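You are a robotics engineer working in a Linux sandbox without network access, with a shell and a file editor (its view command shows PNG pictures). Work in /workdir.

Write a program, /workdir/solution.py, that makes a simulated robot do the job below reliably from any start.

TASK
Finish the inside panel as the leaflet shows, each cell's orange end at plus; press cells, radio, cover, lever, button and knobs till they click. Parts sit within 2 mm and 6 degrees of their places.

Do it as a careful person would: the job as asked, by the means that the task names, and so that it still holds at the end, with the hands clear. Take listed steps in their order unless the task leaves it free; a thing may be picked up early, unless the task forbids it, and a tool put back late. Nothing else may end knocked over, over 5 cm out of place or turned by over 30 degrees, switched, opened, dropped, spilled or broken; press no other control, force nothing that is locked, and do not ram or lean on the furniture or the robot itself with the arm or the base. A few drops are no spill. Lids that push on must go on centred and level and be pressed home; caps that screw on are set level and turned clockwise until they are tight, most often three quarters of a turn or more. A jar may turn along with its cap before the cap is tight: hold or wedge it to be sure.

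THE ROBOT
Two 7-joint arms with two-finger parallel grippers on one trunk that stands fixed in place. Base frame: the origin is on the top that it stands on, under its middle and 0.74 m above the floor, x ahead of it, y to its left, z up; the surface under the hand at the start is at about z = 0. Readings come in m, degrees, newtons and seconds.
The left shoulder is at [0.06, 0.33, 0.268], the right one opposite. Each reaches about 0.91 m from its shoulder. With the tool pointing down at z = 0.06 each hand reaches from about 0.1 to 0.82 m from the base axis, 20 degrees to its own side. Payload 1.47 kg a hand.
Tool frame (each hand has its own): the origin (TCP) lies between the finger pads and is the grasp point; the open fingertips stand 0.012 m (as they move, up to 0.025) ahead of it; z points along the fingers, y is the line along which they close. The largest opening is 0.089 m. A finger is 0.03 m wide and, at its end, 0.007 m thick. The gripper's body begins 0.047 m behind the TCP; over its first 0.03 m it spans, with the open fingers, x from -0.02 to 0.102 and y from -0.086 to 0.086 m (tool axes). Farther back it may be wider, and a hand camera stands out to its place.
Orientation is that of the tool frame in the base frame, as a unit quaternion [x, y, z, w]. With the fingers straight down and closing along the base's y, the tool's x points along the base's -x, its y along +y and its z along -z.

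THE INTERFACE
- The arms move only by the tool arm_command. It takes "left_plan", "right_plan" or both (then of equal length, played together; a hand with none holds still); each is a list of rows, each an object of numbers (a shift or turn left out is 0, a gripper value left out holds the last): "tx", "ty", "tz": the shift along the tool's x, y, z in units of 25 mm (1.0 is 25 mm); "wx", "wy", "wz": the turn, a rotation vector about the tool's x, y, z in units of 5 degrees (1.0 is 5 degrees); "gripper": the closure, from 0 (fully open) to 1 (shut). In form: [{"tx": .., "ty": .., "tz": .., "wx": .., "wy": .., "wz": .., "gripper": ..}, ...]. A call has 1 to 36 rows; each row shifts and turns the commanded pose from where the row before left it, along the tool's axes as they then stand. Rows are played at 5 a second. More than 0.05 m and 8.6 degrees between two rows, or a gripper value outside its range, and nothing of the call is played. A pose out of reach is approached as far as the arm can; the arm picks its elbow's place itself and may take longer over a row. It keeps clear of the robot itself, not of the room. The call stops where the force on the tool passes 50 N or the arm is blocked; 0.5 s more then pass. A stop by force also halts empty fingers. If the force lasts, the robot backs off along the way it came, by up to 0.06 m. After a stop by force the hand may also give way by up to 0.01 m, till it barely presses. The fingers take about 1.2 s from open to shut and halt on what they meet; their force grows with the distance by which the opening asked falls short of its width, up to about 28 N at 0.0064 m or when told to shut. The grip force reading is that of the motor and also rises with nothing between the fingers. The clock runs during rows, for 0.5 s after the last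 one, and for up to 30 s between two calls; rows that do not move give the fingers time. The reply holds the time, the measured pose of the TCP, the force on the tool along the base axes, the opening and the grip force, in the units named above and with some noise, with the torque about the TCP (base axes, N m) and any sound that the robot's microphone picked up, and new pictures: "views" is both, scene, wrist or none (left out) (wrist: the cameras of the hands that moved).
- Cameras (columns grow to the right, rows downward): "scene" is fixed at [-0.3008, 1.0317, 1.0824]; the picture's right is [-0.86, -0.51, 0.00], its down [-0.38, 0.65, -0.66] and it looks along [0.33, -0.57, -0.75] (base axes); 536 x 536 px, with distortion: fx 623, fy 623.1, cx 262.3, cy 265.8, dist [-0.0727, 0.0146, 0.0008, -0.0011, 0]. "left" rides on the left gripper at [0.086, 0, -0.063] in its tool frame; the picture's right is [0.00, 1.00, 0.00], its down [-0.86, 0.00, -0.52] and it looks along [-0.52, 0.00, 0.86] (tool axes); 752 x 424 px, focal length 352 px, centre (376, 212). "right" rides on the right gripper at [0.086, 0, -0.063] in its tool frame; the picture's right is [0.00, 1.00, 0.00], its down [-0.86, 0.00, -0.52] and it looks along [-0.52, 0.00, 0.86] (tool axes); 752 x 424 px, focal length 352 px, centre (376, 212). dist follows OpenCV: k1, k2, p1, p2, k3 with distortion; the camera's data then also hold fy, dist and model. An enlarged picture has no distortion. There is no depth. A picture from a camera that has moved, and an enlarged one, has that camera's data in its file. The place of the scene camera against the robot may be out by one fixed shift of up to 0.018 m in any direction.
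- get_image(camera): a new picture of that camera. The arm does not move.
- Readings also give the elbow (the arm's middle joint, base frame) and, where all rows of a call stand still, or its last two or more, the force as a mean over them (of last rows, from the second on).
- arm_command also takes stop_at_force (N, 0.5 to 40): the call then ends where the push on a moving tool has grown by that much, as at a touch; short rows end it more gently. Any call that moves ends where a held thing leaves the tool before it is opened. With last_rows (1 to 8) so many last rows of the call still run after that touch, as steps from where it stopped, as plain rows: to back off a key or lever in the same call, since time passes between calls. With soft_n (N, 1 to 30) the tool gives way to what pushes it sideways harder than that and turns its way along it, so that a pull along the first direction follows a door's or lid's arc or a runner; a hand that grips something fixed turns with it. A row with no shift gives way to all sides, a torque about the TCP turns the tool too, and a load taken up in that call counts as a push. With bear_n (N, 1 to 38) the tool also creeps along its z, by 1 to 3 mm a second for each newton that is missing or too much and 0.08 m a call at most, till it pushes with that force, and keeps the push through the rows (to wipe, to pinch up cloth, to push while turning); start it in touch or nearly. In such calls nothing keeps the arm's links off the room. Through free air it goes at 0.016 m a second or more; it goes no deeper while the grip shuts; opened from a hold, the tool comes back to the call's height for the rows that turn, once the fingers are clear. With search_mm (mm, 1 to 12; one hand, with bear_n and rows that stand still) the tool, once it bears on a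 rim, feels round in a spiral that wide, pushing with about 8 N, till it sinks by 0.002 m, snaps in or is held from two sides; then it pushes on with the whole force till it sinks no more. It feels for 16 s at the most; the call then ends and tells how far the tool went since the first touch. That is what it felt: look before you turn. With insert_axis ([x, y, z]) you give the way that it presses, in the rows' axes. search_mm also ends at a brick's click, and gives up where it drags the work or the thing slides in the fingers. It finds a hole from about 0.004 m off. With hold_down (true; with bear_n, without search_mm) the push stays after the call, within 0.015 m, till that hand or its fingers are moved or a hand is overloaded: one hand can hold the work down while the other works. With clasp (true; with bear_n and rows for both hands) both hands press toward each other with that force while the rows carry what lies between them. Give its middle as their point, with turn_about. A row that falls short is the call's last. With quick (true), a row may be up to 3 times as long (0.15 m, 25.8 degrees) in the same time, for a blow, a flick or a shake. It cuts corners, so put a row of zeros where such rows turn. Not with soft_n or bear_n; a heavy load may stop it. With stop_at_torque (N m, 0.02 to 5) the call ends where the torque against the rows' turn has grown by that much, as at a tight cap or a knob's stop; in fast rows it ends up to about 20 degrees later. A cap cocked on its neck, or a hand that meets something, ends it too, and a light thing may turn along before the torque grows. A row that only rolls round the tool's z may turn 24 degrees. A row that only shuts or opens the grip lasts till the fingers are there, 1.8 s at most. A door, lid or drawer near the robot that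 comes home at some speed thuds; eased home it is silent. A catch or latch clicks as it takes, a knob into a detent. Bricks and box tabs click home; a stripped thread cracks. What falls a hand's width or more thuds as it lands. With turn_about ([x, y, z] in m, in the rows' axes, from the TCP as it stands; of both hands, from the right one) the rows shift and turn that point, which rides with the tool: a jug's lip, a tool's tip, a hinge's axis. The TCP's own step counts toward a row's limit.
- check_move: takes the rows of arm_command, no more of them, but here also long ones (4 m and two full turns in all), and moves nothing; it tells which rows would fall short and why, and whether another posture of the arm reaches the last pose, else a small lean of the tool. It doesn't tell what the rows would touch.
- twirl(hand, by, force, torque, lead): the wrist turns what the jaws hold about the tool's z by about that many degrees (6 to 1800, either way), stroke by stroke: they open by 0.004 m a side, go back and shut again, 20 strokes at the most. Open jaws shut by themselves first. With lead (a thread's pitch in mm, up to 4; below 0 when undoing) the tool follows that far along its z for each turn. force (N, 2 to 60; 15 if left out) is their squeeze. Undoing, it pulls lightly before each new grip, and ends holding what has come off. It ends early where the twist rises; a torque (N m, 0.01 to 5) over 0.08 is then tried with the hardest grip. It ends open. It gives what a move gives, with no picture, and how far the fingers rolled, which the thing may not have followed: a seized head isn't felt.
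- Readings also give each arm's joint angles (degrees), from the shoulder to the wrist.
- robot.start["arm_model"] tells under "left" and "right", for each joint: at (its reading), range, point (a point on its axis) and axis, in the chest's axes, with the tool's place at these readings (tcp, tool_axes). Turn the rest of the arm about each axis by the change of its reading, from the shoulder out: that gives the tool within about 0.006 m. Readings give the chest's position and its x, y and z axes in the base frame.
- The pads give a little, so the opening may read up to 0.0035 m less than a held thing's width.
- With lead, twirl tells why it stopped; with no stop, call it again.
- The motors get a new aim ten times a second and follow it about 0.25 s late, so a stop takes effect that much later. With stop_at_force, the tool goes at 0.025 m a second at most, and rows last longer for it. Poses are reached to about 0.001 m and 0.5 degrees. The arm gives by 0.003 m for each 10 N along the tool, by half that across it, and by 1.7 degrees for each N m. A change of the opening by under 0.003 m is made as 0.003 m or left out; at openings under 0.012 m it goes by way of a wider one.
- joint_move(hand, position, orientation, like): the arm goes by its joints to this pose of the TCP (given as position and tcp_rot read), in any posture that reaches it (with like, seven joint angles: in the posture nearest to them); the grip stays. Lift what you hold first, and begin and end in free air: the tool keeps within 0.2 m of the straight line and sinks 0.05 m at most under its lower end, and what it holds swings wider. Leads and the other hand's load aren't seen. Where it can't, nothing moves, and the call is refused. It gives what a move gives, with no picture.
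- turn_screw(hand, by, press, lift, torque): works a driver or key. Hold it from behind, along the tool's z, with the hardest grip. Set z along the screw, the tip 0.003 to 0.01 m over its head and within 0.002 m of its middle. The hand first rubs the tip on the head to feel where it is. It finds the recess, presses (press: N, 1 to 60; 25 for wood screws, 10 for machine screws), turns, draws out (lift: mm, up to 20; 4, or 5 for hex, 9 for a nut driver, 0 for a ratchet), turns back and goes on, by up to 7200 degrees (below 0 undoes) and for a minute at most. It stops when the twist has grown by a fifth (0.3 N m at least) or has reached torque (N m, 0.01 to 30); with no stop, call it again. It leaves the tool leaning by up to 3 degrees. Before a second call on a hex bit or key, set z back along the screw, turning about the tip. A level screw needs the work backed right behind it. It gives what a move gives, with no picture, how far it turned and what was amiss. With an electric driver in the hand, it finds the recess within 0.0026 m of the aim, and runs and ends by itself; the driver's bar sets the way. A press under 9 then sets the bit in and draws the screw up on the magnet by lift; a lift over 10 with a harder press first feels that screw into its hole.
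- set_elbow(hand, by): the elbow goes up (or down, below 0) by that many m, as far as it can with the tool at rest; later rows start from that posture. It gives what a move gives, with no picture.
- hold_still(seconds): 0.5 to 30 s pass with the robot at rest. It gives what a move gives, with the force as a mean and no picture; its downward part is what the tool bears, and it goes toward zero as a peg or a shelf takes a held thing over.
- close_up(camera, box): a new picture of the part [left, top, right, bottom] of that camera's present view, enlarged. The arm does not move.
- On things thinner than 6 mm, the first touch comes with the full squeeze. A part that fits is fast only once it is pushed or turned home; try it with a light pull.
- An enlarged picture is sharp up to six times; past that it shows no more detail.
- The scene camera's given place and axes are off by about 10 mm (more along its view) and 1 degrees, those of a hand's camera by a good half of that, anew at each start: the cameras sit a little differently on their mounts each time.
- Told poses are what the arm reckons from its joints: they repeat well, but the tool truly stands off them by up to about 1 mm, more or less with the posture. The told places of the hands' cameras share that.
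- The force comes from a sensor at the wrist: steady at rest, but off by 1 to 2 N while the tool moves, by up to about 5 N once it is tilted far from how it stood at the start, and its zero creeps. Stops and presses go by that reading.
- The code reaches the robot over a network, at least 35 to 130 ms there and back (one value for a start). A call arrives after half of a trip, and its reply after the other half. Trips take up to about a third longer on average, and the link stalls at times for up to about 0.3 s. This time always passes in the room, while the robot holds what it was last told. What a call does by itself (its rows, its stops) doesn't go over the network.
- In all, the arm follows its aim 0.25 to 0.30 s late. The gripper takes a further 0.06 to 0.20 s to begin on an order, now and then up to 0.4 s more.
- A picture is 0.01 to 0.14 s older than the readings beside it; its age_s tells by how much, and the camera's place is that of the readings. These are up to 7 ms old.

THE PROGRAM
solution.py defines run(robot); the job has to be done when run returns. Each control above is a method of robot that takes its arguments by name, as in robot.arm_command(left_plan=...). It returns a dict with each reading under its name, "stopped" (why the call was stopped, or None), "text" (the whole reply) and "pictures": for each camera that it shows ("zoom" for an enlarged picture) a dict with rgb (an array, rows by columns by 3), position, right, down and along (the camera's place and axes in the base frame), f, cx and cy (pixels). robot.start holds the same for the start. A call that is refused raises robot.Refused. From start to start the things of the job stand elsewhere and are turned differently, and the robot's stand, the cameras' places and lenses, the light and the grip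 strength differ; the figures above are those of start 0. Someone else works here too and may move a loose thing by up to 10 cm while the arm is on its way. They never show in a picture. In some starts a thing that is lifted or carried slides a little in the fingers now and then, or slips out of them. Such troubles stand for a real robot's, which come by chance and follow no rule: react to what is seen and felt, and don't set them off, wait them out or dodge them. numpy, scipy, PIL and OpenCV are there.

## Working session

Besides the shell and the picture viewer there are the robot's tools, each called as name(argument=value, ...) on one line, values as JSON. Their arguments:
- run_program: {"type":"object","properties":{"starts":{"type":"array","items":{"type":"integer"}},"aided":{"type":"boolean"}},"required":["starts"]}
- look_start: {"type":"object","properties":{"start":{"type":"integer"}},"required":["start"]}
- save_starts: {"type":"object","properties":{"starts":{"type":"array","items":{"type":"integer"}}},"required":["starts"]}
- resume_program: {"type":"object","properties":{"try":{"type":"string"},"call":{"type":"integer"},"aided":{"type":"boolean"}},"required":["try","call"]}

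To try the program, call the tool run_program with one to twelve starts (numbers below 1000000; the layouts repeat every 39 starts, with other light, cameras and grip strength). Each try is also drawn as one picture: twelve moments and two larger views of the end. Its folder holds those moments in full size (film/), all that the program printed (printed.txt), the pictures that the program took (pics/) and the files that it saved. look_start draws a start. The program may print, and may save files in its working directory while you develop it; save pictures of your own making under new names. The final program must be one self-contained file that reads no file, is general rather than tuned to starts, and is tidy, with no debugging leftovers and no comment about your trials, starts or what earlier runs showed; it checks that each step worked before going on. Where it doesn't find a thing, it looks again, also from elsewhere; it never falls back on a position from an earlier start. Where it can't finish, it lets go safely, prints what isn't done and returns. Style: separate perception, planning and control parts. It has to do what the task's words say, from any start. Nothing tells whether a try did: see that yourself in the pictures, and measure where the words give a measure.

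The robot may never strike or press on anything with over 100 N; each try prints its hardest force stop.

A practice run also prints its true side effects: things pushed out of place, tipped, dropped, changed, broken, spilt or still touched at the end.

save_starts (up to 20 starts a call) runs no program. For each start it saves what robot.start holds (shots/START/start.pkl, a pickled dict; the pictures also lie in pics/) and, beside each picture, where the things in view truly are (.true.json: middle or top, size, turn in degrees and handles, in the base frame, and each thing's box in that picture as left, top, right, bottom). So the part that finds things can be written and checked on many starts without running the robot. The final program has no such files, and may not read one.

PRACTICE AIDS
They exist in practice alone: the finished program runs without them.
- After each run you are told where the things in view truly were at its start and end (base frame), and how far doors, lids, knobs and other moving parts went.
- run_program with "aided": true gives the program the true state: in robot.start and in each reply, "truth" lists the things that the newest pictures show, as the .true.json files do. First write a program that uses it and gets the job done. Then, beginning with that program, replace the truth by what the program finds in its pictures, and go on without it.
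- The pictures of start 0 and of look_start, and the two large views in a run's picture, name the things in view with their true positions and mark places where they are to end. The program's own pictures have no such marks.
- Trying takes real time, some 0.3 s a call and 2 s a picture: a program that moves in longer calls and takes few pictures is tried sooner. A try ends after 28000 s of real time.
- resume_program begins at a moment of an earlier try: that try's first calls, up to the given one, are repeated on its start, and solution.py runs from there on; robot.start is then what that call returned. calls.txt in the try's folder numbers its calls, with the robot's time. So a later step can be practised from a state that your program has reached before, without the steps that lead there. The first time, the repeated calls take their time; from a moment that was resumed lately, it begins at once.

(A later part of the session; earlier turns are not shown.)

```bash
cd /workdir && cat src/c2_chart.py src/c3_parts.py
```

```text
# ======================================================================================
# Perception: a chart of the table, the furniture on it and the patches that may be parts
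# ======================================================================================

MAT_SPREAD, BOARD_SPREAD = np.array([0.13, 0.07, 0.5]), np.array([0.2, 0.16, 0.7])


def find_mount(views, gaps):
    """The camera's true pose on its hand, from pictures of the fingers at several gaps."""
    sights = [(view.placed(CAMERA), finger_shape(round(gap, 1), True)) for view, gap in zip(views, gaps)]
    fit = max((fit_shape(sights, CAMERA @ shift(0, y, z) @ inverse(CAMERA), (7, 7, 10, 0.7, 0.7, 0.7), CAMERA, 9, 150)
               for y in (-6, 6) for z in (-15, 0, 15)), key=lambda fit: fit.support)
    fit = fit_shape(sights, fit.pose, (2, 2, 2, 0.6, 0.6, 0.6), fit.pose @ CAMERA, 1.5)
    return inverse(fit.pose) @ CAMERA, fit.support


def unlike(view, ground, spread):
    """How far each pixel's colour is from that of the ground around it; under 1 it counts as ground."""
    if ground.sum() < 200:
        return np.full(ground.shape, 9.0)
    colour, ground = view.colour[::4, ::4], ground[::4, ::4]
    usual = background = np.median(colour[ground], axis=0)
    for tolerance in (2.2, 1.0):
        weight = (ground & (norm((colour - background) / spread) < tolerance))[..., None]
        sums = cv2.GaussianBlur(np.dstack([colour * weight, weight]).astype(np.float32), (0, 0), 8 * view.focal / FOCAL)
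        background = (sums[..., :3] + 0.002 * usual) / (sums[..., 3:] + 0.002)
    return norm((view.colour - cv2.resize(background, view.size)) / spread)


def foreign(view, furniture):
    """For each pixel: 0 where it looks like the mat or a board, 1 where it doesn't, NaN where neither is to be seen."""
    placed = [(thing.shape, thing.pose) for thing in furniture]
    boards = view.cover([item for item in placed if item[0] in BOARDS], 3)
    free = ~view.cover([item for item in placed if item[0] not in BOARDS] + view.blockers, 3)
    blue = view.colour[..., 0] > 0.35
    away = unlike(view, free & blue & ~boards, MAT_SPREAD)
    away = np.where(boards, np.minimum(away, unlike(view, free & boards & ~blue, BOARD_SPREAD)), away)
    return np.where(free, np.clip(away - 0.6, 0, 1), np.nan).astype(np.float32)


class Chart:
    """The table from above as some views show it, leaving out what the given things explain."""
    PITCH, CORNER, SIZE = 2.0, np.array([-200, -960]), (510, 960)

    def __init__(self, views, things, level=8.0):
        places = np.stack(np.indices(self.SIZE), axis=-1) * self.PITCH + self.CORNER
        places = np.dstack([places, np.full(self.SIZE, level)])
        self.seen, self.strange = np.zeros(self.SIZE), np.zeros(self.SIZE)
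        self.hues = {hue: np.zeros(self.SIZE) for hue in HUES}
        for view in views:
            pixels = view.project(places)
            strange = view.sample(foreign(view, things), pixels)
            weight = (np.isfinite(strange) & view.holds(pixels, 2)) * unit(view.eye - places)[..., 2] ** 4
            strange = np.nan_to_num(strange) * weight
            self.seen += weight
            self.strange += strange
            for hue, total in self.hues.items():
                total += HUES[hue](view.sample(view.colour, pixels)) * strange
        self.share = self.strange / np.maximum(self.seen, 1e-6)
        self.bare = (self.seen > 0) & (self.share < 0.3)

    def place(self, cells):
        return np.asarray(cells) * self.PITCH + self.CORNER

    def inside(self, outline):
        cells = ((outline - self.CORNER) / self.PITCH).round().astype(np.int32)
        return cv2.fillConvexPoly(np.zeros(self.SIZE, np.uint8), cv2.convexHull(cells[:, ::-1].copy()), 1) > 0

    def table(self):
        """The outline of the mat."""
        regions, _ = ndimage.label(ndimage.binary_opening(self.bare, iterations=4))
        areas = np.bincount(regions.ravel())[1:]
        places = self.place(np.argwhere(np.isin(regions, 1 + np.flatnonzero(areas > 0.1 * areas.max()))))
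        return places[ConvexHull(places).vertices]

    def patches(self, table, keen=False):
        """What may be parts; when keen, fainter and smaller spots count too."""
        strange = (self.share > (0.3 if keen else 0.55)) & ndimage.binary_erosion(self.inside(table), iterations=3)
        strange = ndimage.binary_opening(ndimage.binary_closing(strange), np.ones((2, 2) if keen else (3, 3)))
        regions, count = ndimage.label(strange)
        found = []
        for region in (regions == k for k in range(1, count + 1)):
            if region.sum() * self.PITCH ** 2 > (60 if keen else 110):
                place, size, angle = cv2.minAreaRect(self.place(np.argwhere(region)).astype(np.float32))
                hues = {hue: total[region].sum() / self.strange[region].sum() for hue, total in self.hues.items()}
                if min(size) > 7 or cv2.pointPolygonTest(table.astype(np.float32), place, True) > 20:
                    found.append(Patch(shift(*place) @ turn(Z, angle), size, hues))
        return found


def best_rectangle(evidence, size, rim=12):
    """Where on the chart a rectangle with evidence inside and none around it lies best."""
    small = cv2.resize(evidence.astype(np.float32), None, fx=0.5, fy=0.5, interpolation=cv2.INTER_AREA)
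    pitch, best = 2 * Chart.PITCH, (-np.inf, None)
    half = int(norm(np.add(size, 2 * rim)) / 2 / pitch) + 1
    grid = np.stack(np.mgrid[-half:half + 1, -half:half + 1], axis=-1) * pitch
    for angle in range(-90, 90, 3):
        beyond = (np.abs(grid @ turn(Z, angle)[:2, :2]) - np.divide(size, 2)).max(axis=-1)
        inner, ring = beyond < 0, (beyond >= 0) & (beyond < rim)
        border = inner & (beyond > -rim)
        scores = cv2.filter2D(small, -1, inner / inner.sum() + 0.5 * (border / border.sum() - ring / ring.sum()),
                              borderType=cv2.BORDER_CONSTANT)
        cell = np.unravel_index(scores.argmax(), scores.shape)
        if scores[cell] > best[0]:
            best = scores[cell], shift(*(np.multiply(cell, pitch) + Chart.PITCH / 2 + Chart.CORNER)) @ turn(Z, angle)
    return best


def find_furniture(views, known):
    """The table's outline, and those of the easel, the fixture and the two boards that are newly found."""
    chart = Chart(views, known, level=5)
    table = chart.table()
    evidence = np.where(chart.inside(table), np.where(chart.seen > 0, 2 * chart.share - 1, 0), -0.2)
    things = []
    for shape, height in ((EASEL, 0), (FIXTURE, HOUSING_TOP), (PARTS_BOARD, 0), (CELL_BOARD, 0)):
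        if any(thing.shape is shape for thing in known):
            continue
        score, T = best_rectangle(evidence, (shape.high - shape.low)[:2])
        fits = []
        for angle in (0, 180):
            start = T @ turn(Z, angle) @ shift(*-shape.middle[:2], height)
            if shape is not EASEL or start[0, 0] > 0:
                sights = [(view, HOUSING if shape is FIXTURE else shape) for view in views]
                fits.append(fit_shape(sights, start, (6, 6, 0, 0, 0, 2), reach=10))
        fit = max(fits, key=lambda fit: fit.support)
        if score > 0.8:
            things += [Thing(shape, fit.pose)] + [Thing(HOUSING, fit.pose)] * (shape is FIXTURE)
            evidence[chart.inside(carry(fit.pose, shape.corners)[:, :2])] = -1
    return table, things
# ======================================================================================
# Perception: which part lies at a place, and how
# ======================================================================================

def turned_down(direction):
    return pose(rotation=Rotation.align_vectors([-Z], [direction])[0].as_matrix())


def poses_on_level(kind, downs):
    """The part with each direction that makes a difference pointing down, its middle over the origin."""
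    distinct = []
    for down in downs:
        if all((carry(kind.turns, down) @ other).max() < 0.96 for other in distinct):
            distinct.append(down)
    return [shift(*-carry(T, kind.shape.middle)[:2], -carry(T, kind.shape.corners)[:, 2].min()) @ T
            for T in map(turned_down, distinct)]


@functools.cache
def resting_poses(kind):
    """The ways in which a part can lie on a level surface."""
    corners = kind.shape.corners - kind.filling.mean(axis=0)
    faces = ConvexHull(corners).equations
    tipped = unit(at_height(circle(0.1, 12), -1))
    return poses_on_level(kind, [down for *down, offset in faces[np.argsort(-faces[:, 3])]
                                 if (corners @ (tipped @ turned_down(down)[:3, :3]).T).max(axis=0).min() > 0.02 - offset])


@functools.cache
def leaning_poses(kind, count=110):
    """The ways in which it can lie against something, evenly spread."""
    heights, angles = np.linspace(-0.99, 0.99, count), np.arange(count) * np.pi * (3 - np.sqrt(5))
    return poses_on_level(kind, np.c_[np.sqrt(1 - heights[:, None] ** 2) * np.c_[np.cos(angles), np.sin(angles)], heights])


def ring_round(mask, width):
    return (cv2.dilate(mask.astype(np.uint8), np.ones((2 * width + 1,) * 2)) > 0) & ~mask


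def evidence_picture(view):
    """Three layers: two for the way in which an edge runs at each pixel, one for whether it is foreign."""
    down, right = np.gradient(cv2.GaussianBlur(view.tone, (0, 0), 0.9), axis=(0, 1))
    doubled = np.dstack([(down ** 2 - right ** 2).sum(axis=2), -2 * (down * right).sum(axis=2)])
    slope = np.sqrt(norm(doubled))
    plain = slope / (slope + 5) * (1 - view.taken)
    layers = np.dstack([unit(doubled) * plain[..., None], np.nan_to_num(view.foreign, nan=0.5) * (1 - view.taken)])
    return cv2.GaussianBlur(layers.astype(np.float32), (0, 0), 1.8)


def template(view, shape, T):
    """What the evidence picture should show of a shape at this pose."""
    index, rim = shape.seen_from(carry(inverse(T), view.eye))
    points = carry(T, shape.points[index])
    pixels = view.project(points)
    x, y = ((view.project(points + shape.tangents[index] @ T[:3, :3].T * 0.1) - pixels) * (1 + rim[:, None])).T
    lengths = np.hypot(x, y) + 1e-9
    layers = np.zeros((*view.size[::-1], 3), np.float32)
    columns, rows = np.clip(pixels.round().astype(int), 0, view.size - 1).T
    np.add.at(layers[..., :2], (rows, columns), np.c_[x * x - y * y, 2 * x * y] / lengths[:, None] / lengths.sum())
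    inside = view.cover([(shape, T)])
    ring = ring_round(inside, 4)
    layers[..., 2] = 0.5 * (inside / inside.sum() - ring / ring.sum())
    return layers


def guesses(view, kind, rests, place, reach):
    """Rough poses for a part that lies in one of the given ways within reach of a place, the likeliest first."""
    pitch = kind.shape.radius / 40
    slack = int(reach / pitch)
    near = view.window(place + 10 * Z, pitch, 54)
    picture = evidence_picture(view.window(place + 10 * Z, pitch, 54 + slack))
    found = []
    for rest in rests:
        middle = near.on_level(near.size // 2, place[2] + carry(rest, kind.shape.middle)[2])
        period = 360 // kind.order if abs(rest[2, :3] @ kind.axis) > 0.99 else 360
        trials = []
        for yaw in range(0, period, 10):
            T = shift(*middle[:2], place[2]) @ turn(Z, yaw) @ rest
            scores = cv2.matchTemplate(picture, template(near, kind.shape, T), cv2.TM_CCORR)
            for _ in range(3 if slack > 60 else 1):
                _, score, _, corner = cv2.minMaxLoc(scores)
                cv2.circle(scores, corner, 40, -9, cv2.FILLED)
                trials.append((score, yaw, shift(*near.on_level(near.size // 2 + corner - slack, middle[2]) - middle) @ T))
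        for handicap in (0, 0.05, 0.1):
            if trials:
                score, yaw, T = max(trials, key=lambda trial: trial[0])
                found.append((score - handicap, T))
                trials = [trial for trial in trials if 25 < (trial[1] - yaw) % period < period - 25
                          or norm(carry(trial[2] - T, kind.shape.middle)) > 0.8 * kind.shape.radius]
    return [T for _, T in sorted(found, key=lambda guess: -guess[0])]


def badge_evidence(view, kind, T):
    """Up to 1 each for seeing the part's badge where the pose has it and for missing it at the other end."""
    total = 0.0
    for sign, end in ((1, T), (-1, T @ kind.badge.flip)):
        points = carry(end, kind.badge.points)
        seen = view.holds(view.project(points)) & ~view.blocked(points, 0.5)
        seen &= ~kind.shape.hides(carry(inverse(T), points), carry(inverse(T), view.eye), -0.02)
        pixels = view.project(points[seen])
        if seen.mean() > 0.2 and np.linalg.eigvalsh(np.cov(pixels.T))[0] > 2:
            colour = view.sample(view.colour, pixels)
            shown = 5 * (HUES[kind.badge.hue](colour).mean() if kind.badge.hue else norm(colour[:, ::2].std(axis=0)))
            total += sign * np.clip(2 * shown - 1, -1, 1)
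    return total


def standing_out(view, kind, T):
    """Up to 0.25 where the pose covers what is foreign; less for each hue that the part shouldn't or should have."""
    inside = view.cover([(kind.shape, T)])
    ring = ring_round(inside, int(3 * view.focal / view.depth(T[:3, 3])) + 1)
    within, around = (np.r_[np.nan_to_num(view.foreign[mask & (view.taken == 0)], nan=unknown), [0.5] * 50].mean()
                      for mask, unknown in ((inside, 0.75), (ring, 0.25)))
    colour = view.colour[inside & (view.taken == 0)]
    shares = {hue: test(colour).sum() / max(len(colour), 1) for hue, test in HUES.items()}
    wrong = sum(share < 0.08 if hue == kind.hue else hue != 'blue' and share > 0.15 for hue, share in shares.items())
    return 0.25 * (within - around) - 0.3 * wrong


@dataclass
class Match:
    kind: Kind
    pose: np.ndarray
    quality: float              # above GOOD_MATCH for a part that is really there
    weight: float               # grows with how much of the picture the part explains
    leaning: bool = False


GOOD_MATCH, SURE_MATCH = 0.6, 0.7
STRAY_REACH = 40.0


def match(view, kind, start, spread, reach):
    fit = fit_shape([(view, kind.shape)], start, spread, shift(*carry(start, kind.shape.middle)), reach, most=250)
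    if not fit.length:
        return Match(kind, start, 0.0, 0.0)
    points = carry(fit.pose, kind.shape.points[kind.shape.seen_from(carry(inverse(fit.pose), view.eye))[0]])
    in_sight = (view.holds(view.project(points)) & ~view.blocked(points)).mean()
    quality = ((fit.support + fit.outline) / 2 + standing_out(view, kind, fit.pose)) * min(1, in_sight / 0.4)
    return Match(kind, kind.upright(fit.pose), quality, np.sqrt(fit.length) * (quality - 0.35))


def heaviest(matches, count):
    return sorted(matches, key=lambda found: -found.weight)[:count]


def laid_down(view, found, world):
    """The match with the part resting on the level under it, in the way that is nearest to how it seemed."""
    kind, middle = found.kind, carry(found.pose, found.kind.shape.middle)
    downs = -np.concatenate([rest @ kind.turns for rest in resting_poses(kind)])[:, 2, :3] @ found.pose[:3, :3].T
    down = downs[downs[:, 2].argmin()]
    if kind.order > 4 and 5 < tilt_of(found.pose[:3, :3] @ kind.axis) < 175:
        across = unit(np.cross(found.pose[:3, :3] @ kind.axis, Z))
        down = unit(down - across * (down @ across))
    T = shift(*middle) @ turned_down(down) @ shift(*-middle) @ found.pose
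    corners = carry(T, kind.shape.corners)
    low = corners[:, 2].min()
    level = np.median(world.level_at(corners[corners[:, 2] < low + 1, :2]))
    start = shift(*view.on_level(view.project(middle), middle[2] + level - low) - middle) @ T
    return match(view, kind, start, (1, 1, 0.2, 0.3, 0.3, 2), 1.5)


def settled(view, found, world):
    """A rough match made exact: the part rests on the level under it, unless it plainly leans on something."""
    kind, lying = found.kind, laid_down(view, found, world)
    leaning = match(view, kind, lying.pose, (2, 2, 2, 6, 6, 4), kind.shape.radius / 6)
    leaning = match(view, kind, leaning.pose, (1, 1, 1, 3, 3, 2), 2)
    lying, = heaviest([lying, laid_down(view, leaning, world)], 1)
    uneven = np.ptp(world.ground_under(carry(lying.pose, kind.probes))) > 1.5
    tilted = tilt_of((leaning.pose @ inverse(lying.pose))[:3, 2]) > (2 if uneven else 4)
    return replace(leaning, leaning=True) if tilted and leaning.quality > lying.quality + (0.04 if uneven else 0.12) else lying


def recognise(view, patch, kinds, world):
    """The best match in one view for one of the kinds resting at a patch, or None."""
    place = np.r_[patch.pose[:2, 3], world.level_at(patch.pose[None, :2, 3])]
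    rough = [match(view, kind, T, (2, 2, 0.3, 0.3, 0.3, 5), kind.shape.radius / 8) for kind in kinds
             for T in guesses(view, kind, resting_poses(kind), place, 10 + abs(kind.shape.radius - norm(patch.size) / 2))[:7]]
    exact = [settled(view, found, world) for found in heaviest(rough, 3)]
    return max((found for found in exact if found.quality > GOOD_MATCH), key=lambda found: found.weight, default=None)


def in_both(views, kind, T):
    """The match on which two views agree, from a pose that is nearly right."""
    fit = fit_shape([(view, kind.shape) for view in views], T, (2, 2, 2, 5, 5, 5),
                    shift(*carry(T, kind.shape.middle)), 2.5, most=250)
    both = [match(view, kind, fit.pose, (0.5, 0.5, 0.5, 0, 0, 0), 1) for view in views]
    return Match(kind, kind.upright(fit.pose), np.mean([m.quality for m in both]), sum(m.weight for m in both), True)


def pinned_down(found, view, across):
    """A match from one view, its distance and its tilt set right by a view from another side."""
    kind, middle = found.kind, carry(found.pose, found.kind.shape.middle)
    ray, sights = unit(middle - view.eye), [(view, kind.shape), (across, kind.shape)]
    frames = [shift(*middle + way * ray) @ inverse(turned_down(ray)) for way in (0, -10, 10, -20, 20, -30, 30)]
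    fit = max((fit_shape(sights, shift(*frame[:3, 3] - middle) @ found.pose, (1, 1, 5, 4, 4, 2), frame, 6, most=120)
               for frame in frames), key=lambda fit: fit.support)
    return in_both((view, across), kind, fit.pose)


def grounded(found, view, across, world):
    """The same, but its distance is set by what it must rest on; so the two cameras may disagree by a few mm."""
    kind, points = found.kind, carry(found.pose, found.kind.probes)
    moves = np.arange(-30, 30, 1.5)[:, None] * unit(points.mean(axis=0) - view.eye)
    move = min(moves, key=lambda move: abs(np.min(points[:, 2] + move[2] - world.ground_under(points + move)[0])))
    T, across = shift(*move) @ found.pose, copy.copy(across)
    seen = match(across, kind, T, (2, 2, 2, 0.5, 0.5, 0.5), 5).pose
    across.pose = shift(*carry(T, kind.shape.middle) - carry(seen, kind.shape.middle)) @ across.pose
    found = in_both((view, across), kind, T)
    return replace(found, quality=found.quality - 0.06, weight=0.85 * found.weight)


def seat_under(kind, T, world):
    """The free seat that a part lies squarely in or just above, if any."""
    for seat in (seat @ spin for seat in world.free_seats(kind) for spin in kind.turns):
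        distance, angle = apart(world.housing.pose @ seat, T)
        if norm((T - world.housing.pose @ seat)[:2, 3]) < 3.5 and angle < 9 and distance < kind.lead:
            return seat
    return None


def possible(found, world):
    """Whether a part can be there: it neither hangs in the air nor lies inside something, other than its socket."""
    kind, points = found.kind, carry(found.pose, found.kind.probes)
    over = points[:, 2] - world.ground_under(points)
    ends = [found.pose] + ([found.pose @ kind.badge.flip] if kind.badge else [])
    return over.min() < 4 and over.max(axis=0).min() > -4 or any(
        norm((T - world.housing.pose @ seat)[:2, 3]) < 6 and abs(T[2, 2]) > 0.85 and T[2, 3] > HOUSING_TOP + seat[2, 3] - 3
        for T in ends for seat in world.free_seats(kind))


def search(views, patch, kind, world):
    """The match on which two views agree for a part that lies anyhow near a patch, in a seat perhaps; or None."""
    place, reach = patch.pose[:2, 3], STRAY_REACH if patch.stray else 10 + abs(kind.shape.radius - norm(patch.size) / 2)
    levels = world.level_at(place + np.r_[circle(reach, 8), circle(2 * reach, 16)])
    levels = (levels.min(), levels.max()) if np.ptp(levels) > 15 else (np.median(levels),)
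    seats = [shift(z=height) @ world.housing.pose @ seat @ spin for seat in world.free_seats(kind)
             for height in np.linspace(0, kind.lead, 3) for spin in kind.turns[:1 if kind.order > 4 else 2]]
    seats = [T for T in seats if norm(T[:2, 3] - place) < reach + kind.shape.radius]
    best, ways = Match(kind, np.eye(4), 0.0, 0.0), [(resting_poses(kind), 12), (leaning_poses(kind), 20)]
    for (rests, count), (view, across) in itertools.product(ways[:len(patch.looks) - 1], (views[::-1], views)):
        starts = [T for level in levels for T in guesses(view, kind, rests, np.r_[place, level], reach)[:count]]
        rough = [match(view, kind, T, (2, 2, 2, 7, 7, 6), kind.shape.radius / 5) for T in starts + seats]
        exact = [pinned_down(found, view, across) for found in heaviest(rough, 4)]
        exact += [grounded(found, view, across, world) for found in heaviest(rough, 2) if found.quality > SURE_MATCH]
        best, = heaviest([found for found in exact if possible(found, world)] + [best], 1)
        if best.quality > SURE_MATCH:
            break
    if best.quality < GOOD_MATCH:
        return None
    lying = laid_down(views[-1], best, world)
    near = norm(carry(lying.pose, kind.shape.corners) - carry(best.pose, kind.shape.corners)).max() < 4
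    return replace(lying, quality=best.quality) if near and lying.quality > best.quality - 0.08 else best


def right_way_round(views, found):
    """The match, turned end for end if the badge says so; None if the views don't tell."""
    if not found.kind.badge:
        return found
    evidence = sum(badge_evidence(view, found.kind, found.pose) for view in views)
    if abs(evidence) < 0.4:
        return None
    turned = found.pose @ (found.kind.badge.flip if evidence < 0 else np.eye(4))
    return replace(found, pose=match(views[-1], found.kind, turned, (0.5, 0.5, 0.2, 0.3, 0.3, 1), 1).pose)


def confirm(view, thing):
    """The pose of a loose part as a new view shows it, or None if it is no longer there."""
    spread = (2, 2, 1, 2, 2, 2) if thing.leaning else (3, 3, 0.2, 0.3, 0.3, 3)
    found = match(view, thing.kind, thing.pose, spread, 6)
    turned = thing.kind.badge and badge_evidence(view, thing.kind, found.pose) < -0.4
    return found.pose if found.quality > GOOD_MATCH - (0.15 if thing.leaning else 0.08) and not turned else None


def find_in_hand(view, tool, load, slack=1.0):
    """The pose in the tool of a held part, which may have slid or swivelled between the pads."""
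    pads = tool @ shift(z=tip_reach(load.width) - 4)
    sights, start = [(view, load.kind.shape)], tool @ load.in_tool
    held = fit_shape(sights, start, np.array([0.6, 0.3, 0.6, 0.5, 3, 2]) * slack, pads, 2.5 * slack)
    slid = fit_shape(sights, start, (4, 0.3 * slack, 4, 0.5 * slack, 12, 2), pads, 12)
    slid = fit_shape(sights, slid.pose, (1, 0.3, 1, 0.5, 3, 2), pads, 2.5)
    return inverse(tool) @ (slid if slid.support > held.support + 0.1 else held).pose


def find_socket(views, housing, seat, base=None):
    """Where a seat lies, from ever closer views of the housing and of the part that forms its socket, if any."""
    for view, doubt in zip(views, (2.0, 0.7)):
        fit = fit_shape([(view, HOUSING)], housing, np.array([1, 1, 0, 0, 0, 0.2]) * doubt,
                        housing @ shift(y=seat[1, 3]), 2 * doubt)
        housing = fit.pose if fit.support > 0.25 else housing
    if base is None:
        return housing, housing @ seat
    view = copy.copy(views[-1])
    view.blockers = [(shape, T) for shape, T in view.blockers if shape is not base.kind.shape]
    start = housing @ base.seat
    fit = fit_shape([(view, base.shape)], start, (0.5, 0.5, 0.1, 0.1, 0.1, 0.7), housing @ seat, 1.5)
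    return housing, (fit.pose if fit.support > 0.4 else start) @ inverse(base.seat) @ seat
```

```bash
cd /workdir && cat src/d1_grips.py src/d2_room.py
```

```text
# ======================================================================================
# Planning: the ways to hold a part
# ======================================================================================

@dataclass(eq=False)
class Grip:
    tool: np.ndarray            # the tool's pose in the part's frame
    width: float
    cost: float = 0.0


def grips_on(pinch, body, hub, bite, offset):
    """Every way in which the pads cover enough of the pinch's faces while the hand stays off the body."""
    faces = lattice((-pinch.half[0], 0, -pinch.half[1]), (pinch.half[0], 0, pinch.half[1]), 1.5)
    body, hub = carry(inverse(pinch.frame), body), carry(inverse(pinch.frame), hub)
    beside = np.abs(body[:, 1]) - pinch.width / 2
    for angle in pinch.leans:
        lean = turn(Y, angle + offset)
        face, solid = faces @ lean[:3, :3], body @ lean[:3, :3]
        side = np.abs(face[:, 0]).max() + 16
        asides = [sign * (side - inside) for inside in (7, 12, 20, 32) for sign in (1, -1) if side > inside + 4]
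        for aside in [0.0] + asides:
            inset = 15 - np.abs(face[:, 0] - aside)
            under = np.abs(solid[:, 0] - aside) < 17
            in_plate, in_bar = under & (beside > 0.3) & (beside < 11), under & (beside > 7) & (beside < 18)
            deepest = min(solid[in_plate, 2].min(initial=99) - 0.8, solid[in_bar, 2].min(initial=99) + 5,
                          solid[:, 2].min() + 45)
            if inset.max() < 2:
                continue
            first = face[inset >= 2, 2].min()
            for tip in np.unique(np.minimum(first + bite + np.array([0, 1.2, 2.5, 4, 6, 9, 13, 19]), deepest)):
                covered = np.minimum(inset + 1, tip - face[:, 2])
                patch = face[covered >= 0.25 * bite]
                if covered.max() < bite - 0.1 or (span := norm(np.ptp(patch, axis=0))) < 2:
                    continue
                arm = norm((patch.mean(axis=0) - hub @ lean[:3, :3])[[0, 2]])
                cost = 4 * bite / min(covered.max(), 3 * bite) + 8 / min(span, 20) + 0.06 * (arm + abs(aside))
                tool = pinch.frame @ lean @ shift(aside, 0, tip - tip_reach(pinch.width))
                yield Grip(tool, pinch.width, pinch.cost + cost)
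                yield Grip(tool @ turn(Z, 180), pinch.width, pinch.cost + cost)


@functools.cache
def grips_of(kind, offset=0):
    """The grips on a part, the safest first; with an offset, those that lean between the usual ones."""
    body = np.r_[kind.filling, kind.shape.points[::3]]
    hub = kind.axis * (kind.filling.mean(axis=0) @ kind.axis)
    grips = (grip for pinch in kind.pinches for grip in grips_on(pinch, body, hub, kind.bite, offset))
    return sorted(grips, key=lambda grip: grip.cost)


def wider(width, by):
    return min(width + by, FULL_GAP)


def side_by_side(giving, taking):
    """Whether a second hand can come and take the part with its grip, and the first one leave."""
    between = inverse(giving.tool) @ taking.tool
    givers = hand_boxes(giving.width, wider(giving.width, 8))
    fingers, rest = hand_skin(taking.width, wider(taking.width, 8))
    for step, backs in ((23, [(0, 0)]), (2, [(0, 0), (0, 15), (0, 40), (15, 0), (40, 0)])):
        for giver_back, taker_back in backs:
            T = shift(z=giver_back) @ between @ shift(z=-taker_back)
            near, far = carry(T, fingers[::step]), carry(T, rest[::step])
            if (box_distance(givers[0], near) < 3 or box_distance(givers[1], near) < 8
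                    or box_distance(givers[0], far) < 8 or box_distance(givers[1], far) < 20):
                return False
    return True
# ======================================================================================
# Planning: free room for the hands and ways for the arms
# ======================================================================================

OTHER = {'left': 'right', 'right': 'left'}
SIDE = {'left': 1, 'right': -1}
JOINT_WEIGHTS = np.array([1, 1, 0.8, 0.8, 0.5, 0.5, 0.3])
GUARD = np.array([0, 10, 32, 26, 26, 26, 26, 0])       # the room that the robot itself keeps round each link
TUCKS = ((-15, 140), (-30, 135), (-20, 115))            # shoulder and elbow angles that draw the hand in and up


class Relief:
    """The heights of the things on the table, one for each square millimetre."""
    CORNER, SIZE = np.array([-300, -1000]), np.array([1200, 2000])

    def __init__(self, things, finger_room):
        heights = np.zeros(self.SIZE, np.float32)
        for thing in things:
            for solid in thing.solids:
                cells = self.cell(carry(thing.pose, solid.corners))
                (x0, y0), (x1, y1) = cells.min(axis=0), cells.max(axis=0) + 1
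                places = np.stack(np.mgrid[x0:x1, y0:y1], axis=-1) + self.CORNER
                heights[x0:x1, y0:y1] = np.maximum(heights[x0:x1, y0:y1], solid.roof(thing.pose, places))
        self.heights = heights
        self.for_fingers = cv2.dilate(heights, np.ones((2 * finger_room + 1,) * 2)) + 0.4
        self.for_body = cv2.dilate(heights, np.ones((13, 13))) + 6

    def cell(self, points):
        return np.clip((points[..., :2] - self.CORNER + 0.5).astype(int), 0, self.SIZE - 1)

    def over(self, heights, points):
        """How far each point lies above the given heights."""
        cells = self.cell(points)
        return points[..., 2] - heights[cells[..., 0], cells[..., 1]]

    def admits(self, tool, gap, opened, back=60):
        """Whether the hand has room at this pose and on its straight way there."""
        fingers, rest = hand_skin(gap, opened)
        tools = np.array([tool @ shift(z=-way) for way in np.linspace(0, back, 1 if tool[2, 2] < -0.99 else 5)])
        return all(self.over(heights, carry(tools, points)).min() > 0 for heights, points in (
            (self.for_fingers, fingers[::17]), (self.for_body, rest), (self.for_fingers, fingers)))

    def may_admit(self, tools, gaps):
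        """A quick first test of many tool poses by their fingertips alone."""
        tips = block((-13.5, 0, 13.5), (-1, 1), (1,)) * np.c_[np.ones(len(gaps)), gaps / 2 + 3, tip_reach(gaps)][:, None]
        return self.over(self.for_fingers, carry(tools, tips)).min(axis=-1) > 0


def hull_planes(thing):
    """The planes of a few simple convex hulls round a thing."""
    hulls = [thing.shape] if thing.kind else thing.shape.solids
    for hull in hulls:
        planes = getattr(hull, 'planes', ())
        if not 0 < len(planes) <= 10:
            planes = np.c_[np.r_[np.eye(3), -np.eye(3)], np.r_[-hull.corners.max(axis=0), hull.corners.min(axis=0)]]
        yield planes @ inverse(thing.pose)


def load_balls(kind, in_tool):
    """Balls round a part in the fingers."""
    centres = carry(in_tool, lattice(kind.shape.low + 3, kind.shape.high - 3, 25))
    return np.c_[centres, np.full(len(centres), 7)]


class Space:
    """The room of one arm among the things on the table, for one or more postures of the other arm."""

    def __init__(self, arm, on_tool, things, others):
        self.arm, self.on_tool = arm, on_tool
        self.other_centres, radii, links = others
        self.other_radii = radii + GUARD[links]
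        hulls = [planes for thing in things if thing.shape is not ARM_FOOT for planes in hull_planes(thing)]
        self.planes = np.concatenate(hulls).astype(np.float32)
        self.firsts = np.cumsum([0] + [len(planes) for planes in hulls[:-1]])

    def clearance(self, postures, hand_too=True):
        """The least free distance for each posture of the other arm and of this; the hand may be left to a relief."""
        centres, radii, links = self.arm.balls(postures, self.on_tool)
        centres = centres.astype(np.float32)
        moving, hand = (links >= 2) & (hand_too | (links < 7)), links == 7
        heights = centres[:, moving] @ self.planes[:, :3].T + self.planes[:, 3]
        world = np.minimum(np.maximum.reduceat(heights, self.firsts, axis=2).min(axis=2), centres[:, moving, 2])
        least = (world - radii[moving]).min(axis=1)
        for inner, outer, guard in ((links <= 1, links >= 5, 0), (links <= 2, hand, 1), (np.isin(links, (3, 4)), hand, 0)):
            guarded = (radii + guard * GUARD[links])[inner]
            least = np.minimum(least, ball_gap(centres[:, inner], guarded, centres[:, outer], radii[outer]))
        return np.minimum(least, self.from_other(centres, radii))

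    def from_other(self, centres, radii):
        return np.array([ball_gap(centres, radii, other[None], self.other_radii) for other in self.other_centres])

    def crowds(self, posture):
        """Whether this posture is in the way of each posture of the other arm."""
        return self.from_other(*self.arm.balls(posture[None], self.on_tool)[:2])[:, 0] < 5

    def postures(self, tools):
        """For each tool pose a few postures, shape (n, k, 7), and whether they reach it."""
        arm, tools = self.arm, np.asarray(tools)
        wrists = tools[:, :3, 3] - 200 * tools[:, :3, 2] - arm.foot
        bearing = np.degrees(np.arctan2(wrists[:, 1], wrists[:, 0])) * arm.sense
        styles = np.array([(0, 10, 0, 120, 0, 70, 0), (0, 10, 0, 120, 100, 80, 0), (0, 10, 0, 120, -100, 80, 0),
                           (50, 20, -50, 140, 0, 60, 0), (-50, 20, 50, 140, 0, 60, 0),
                           (20, -20, -20, 150, 150, -60, 0), (-20, -20, 20, 150, -150, -60, 0)])
        seeds = (styles + bearing[:, None, None] * np.eye(7)[0]).reshape(-1, 7)
        targets = np.repeat(tools, len(styles), axis=0)
        turned = arm.tool(seeds)[:, :3, :3].transpose(0, 2, 1) @ targets[:, :3, :3]
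        roll = np.arctan2(turned[:, 1, 0] - turned[:, 0, 1], turned[:, 0, 0] + turned[:, 1, 1])
        seeds[:, 6] = np.degrees(roll) * arm.sense
        postures, reached = arm.solve(targets, seeds)
        return postures.reshape(len(tools), -1, 7), reached.reshape(len(tools), -1)

    def strain(self, postures):
        """How far a posture is from an easy one."""
        return (np.abs(postures[..., 2]) / 60 + np.abs(postures[..., 4]) / 120 + np.clip(25 - postures[..., 5], 0, 40) / 7
                + np.maximum(0, 22 - self.arm.slack(postures)) / 8 + np.maximum(0, 45 - postures[..., 3]) / 15)

    def stands(self, ways, hand_too=False, bother=0.0):
        """For each list of tool poses: the postures along it, their cost (infinite where none do), and which
        of the other arm's postures suits them best; bother is the cost of each of those."""
        ways = np.asarray(ways)
        postures, usable = self.postures(ways[:, 0])
        which = np.nonzero(usable)[0]
        paths, costs, rests = np.zeros((*ways.shape[:2], 7)), np.full(len(ways), np.inf), np.zeros(len(ways), int)
        if not len(which):
            return paths, costs, rests
        steps, least = [postures[usable]], np.full((len(self.other_centres), len(which)), np.inf)
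        for k in range(ways.shape[1]):
            if k:
                step, reached = self.arm.solve(ways[which, k], steps[-1], rounds=10, relax=0)
                least[:, ~reached | (np.abs(step - steps[0]).max(axis=1) > 45)] = 0
                steps.append(step)
            least = np.minimum(least, self.clearance(steps[-1], hand_too))
        steps = np.stack(steps, axis=1)
        tight = np.where(least > 6, np.maximum(0, 30 - least) / 8 + np.reshape(bother, (-1, 1)), np.inf)
        cost = self.strain(steps).max(axis=1) + tight.min(axis=0)
        for k in np.flatnonzero(cost < np.inf):
            if cost[k] < costs[which[k]]:
                paths[which[k]], costs[which[k]], rests[which[k]] = steps[k], cost[k], tight[:, k].argmin()
        return paths, costs, rests

    def route(self, start, goal, trail, toll, margin=25.0):
        """Postures to pass, by straight lines in the joints, from start to goal; None if no way is found.
        The trail that led to the start may serve again. toll gives the cost of passing places with the tool."""
        ends = np.array([start, goal])
        at_ends = self.clearance(ends)[0]

        def free(postures):
            away = np.abs(postures[:, None] - ends) @ JOINT_WEIGHTS
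            return self.clearance(postures)[0] > np.minimum(margin, (at_ends - 2 + away / 2).min(axis=1))

        def open_line(a, b):
            line = np.linspace(a, b, int(np.abs(b - a) @ JOINT_WEIGHTS / 2) + 3)
            places = self.arm.tool(line)[:, :3, 3]
            chord = np.linspace(places[0], places[-1], len(line))
            plain = norm(places - chord).max() < 150 and places[:, 2].min() > places[[0, -1], 2].min() - 35
            return plain and free(line[::6]).all() and free(line).all()

        if open_line(start, goal):
            return [goal]
        way = None
        for nodes in itertools.accumulate(self.waypoints(ends, trail), lambda old, new: np.r_[old, new]):
            usable = free(nodes) & (self.arm.slack(nodes) > 4) & (nodes[:, 5] > min(15, *ends[:, 5]) - 1)
            nodes = np.r_[ends, nodes[usable]]
            tolls = toll(self.arm.tool(nodes)[:, :3, 3])
            found = shortest_way(nodes, tolls, open_line)
            way = list(nodes[found]) if found else way
            if found and tolls[found[:-1]].sum() < 20:
                break
        return way or (self.route(start, goal, trail, toll, margin / 2) if margin > 15 else None)

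    def waypoints(self, ends, trail):
        """Yields postures that a way may pass: the usual ones, then some low over the table, then any."""
        raised, _ = self.arm.solve(np.array([shift(z=z) @ tool for z in (25, 55, 120, 220) for tool in self.arm.tool(ends)]),
                                   np.tile(ends, (4, 1)), relax=0)
        tucked = [(swing, shoulder, 0, elbow, 0, 180 - shoulder - elbow, roll) for shoulder, elbow in TUCKS
                  for swing, *_, roll in np.linspace(*ends, 5)]
        yield np.r_[raised, (raised[::2] + raised[1::2]) / 2, tucked, np.reshape(trail, (-1, 7))]
        random = np.random.default_rng(0)
        between = ends[0] + np.clip(random.uniform(-0.3, 1.3, (400, 1)), 0, 1) * (ends[1] - ends[0])
        tools = self.arm.tool(between[:100])
        tools[:, :3, 3] = np.c_[random.normal(tools[:, :2, 3], 70), random.uniform(95, 185, len(tools))]
        yield self.arm.solve(tools, between[:100], relax=0)[0]
        yield between + random.uniform(0, 1, (400, 1)) ** 2 * random.normal((0, -25, 0, -15, 0, 15, 0), 30, (400, 7))


def shortest_way(nodes, tolls, open_line):
    """The nodes to pass from the first to the second; only the lines that seem to be of use are tested."""
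    lengths, checked = norm((nodes[:, None] - nodes) * JOINT_WEIGHTS) ** 1.1 + 25 + tolls, set()
    for _ in range(400):
        before = dijkstra(lengths, indices=0, return_predecessors=True)[1]
        path = [1]
        while path[0] > 0:
            path.insert(0, before[path[0]])
        if path[0] < 0:
            break
        for a, b in zip(path, path[1:]):
            if (a, b) not in checked and not open_line(nodes[a], nodes[b]):
                lengths[a, b] = lengths[b, a] = 0
                lengths[:, [a, b]] *= 1.05
                break
            checked.add((a, b))
        else:
            return path[1:]
    return None


def ball_gap(centres, radii, others, other_radii):
    """The least distance between two sets of balls, for each of n pairs of sets."""
    squares = ((centres ** 2).sum(axis=2)[..., None] + (others ** 2).sum(axis=2)[:, None]
               - 2 * centres @ others.transpose(0, 2, 1))
    return (np.sqrt(np.maximum(squares, 0)) - radii[:, None] - other_radii).min(axis=(1, 2))
```

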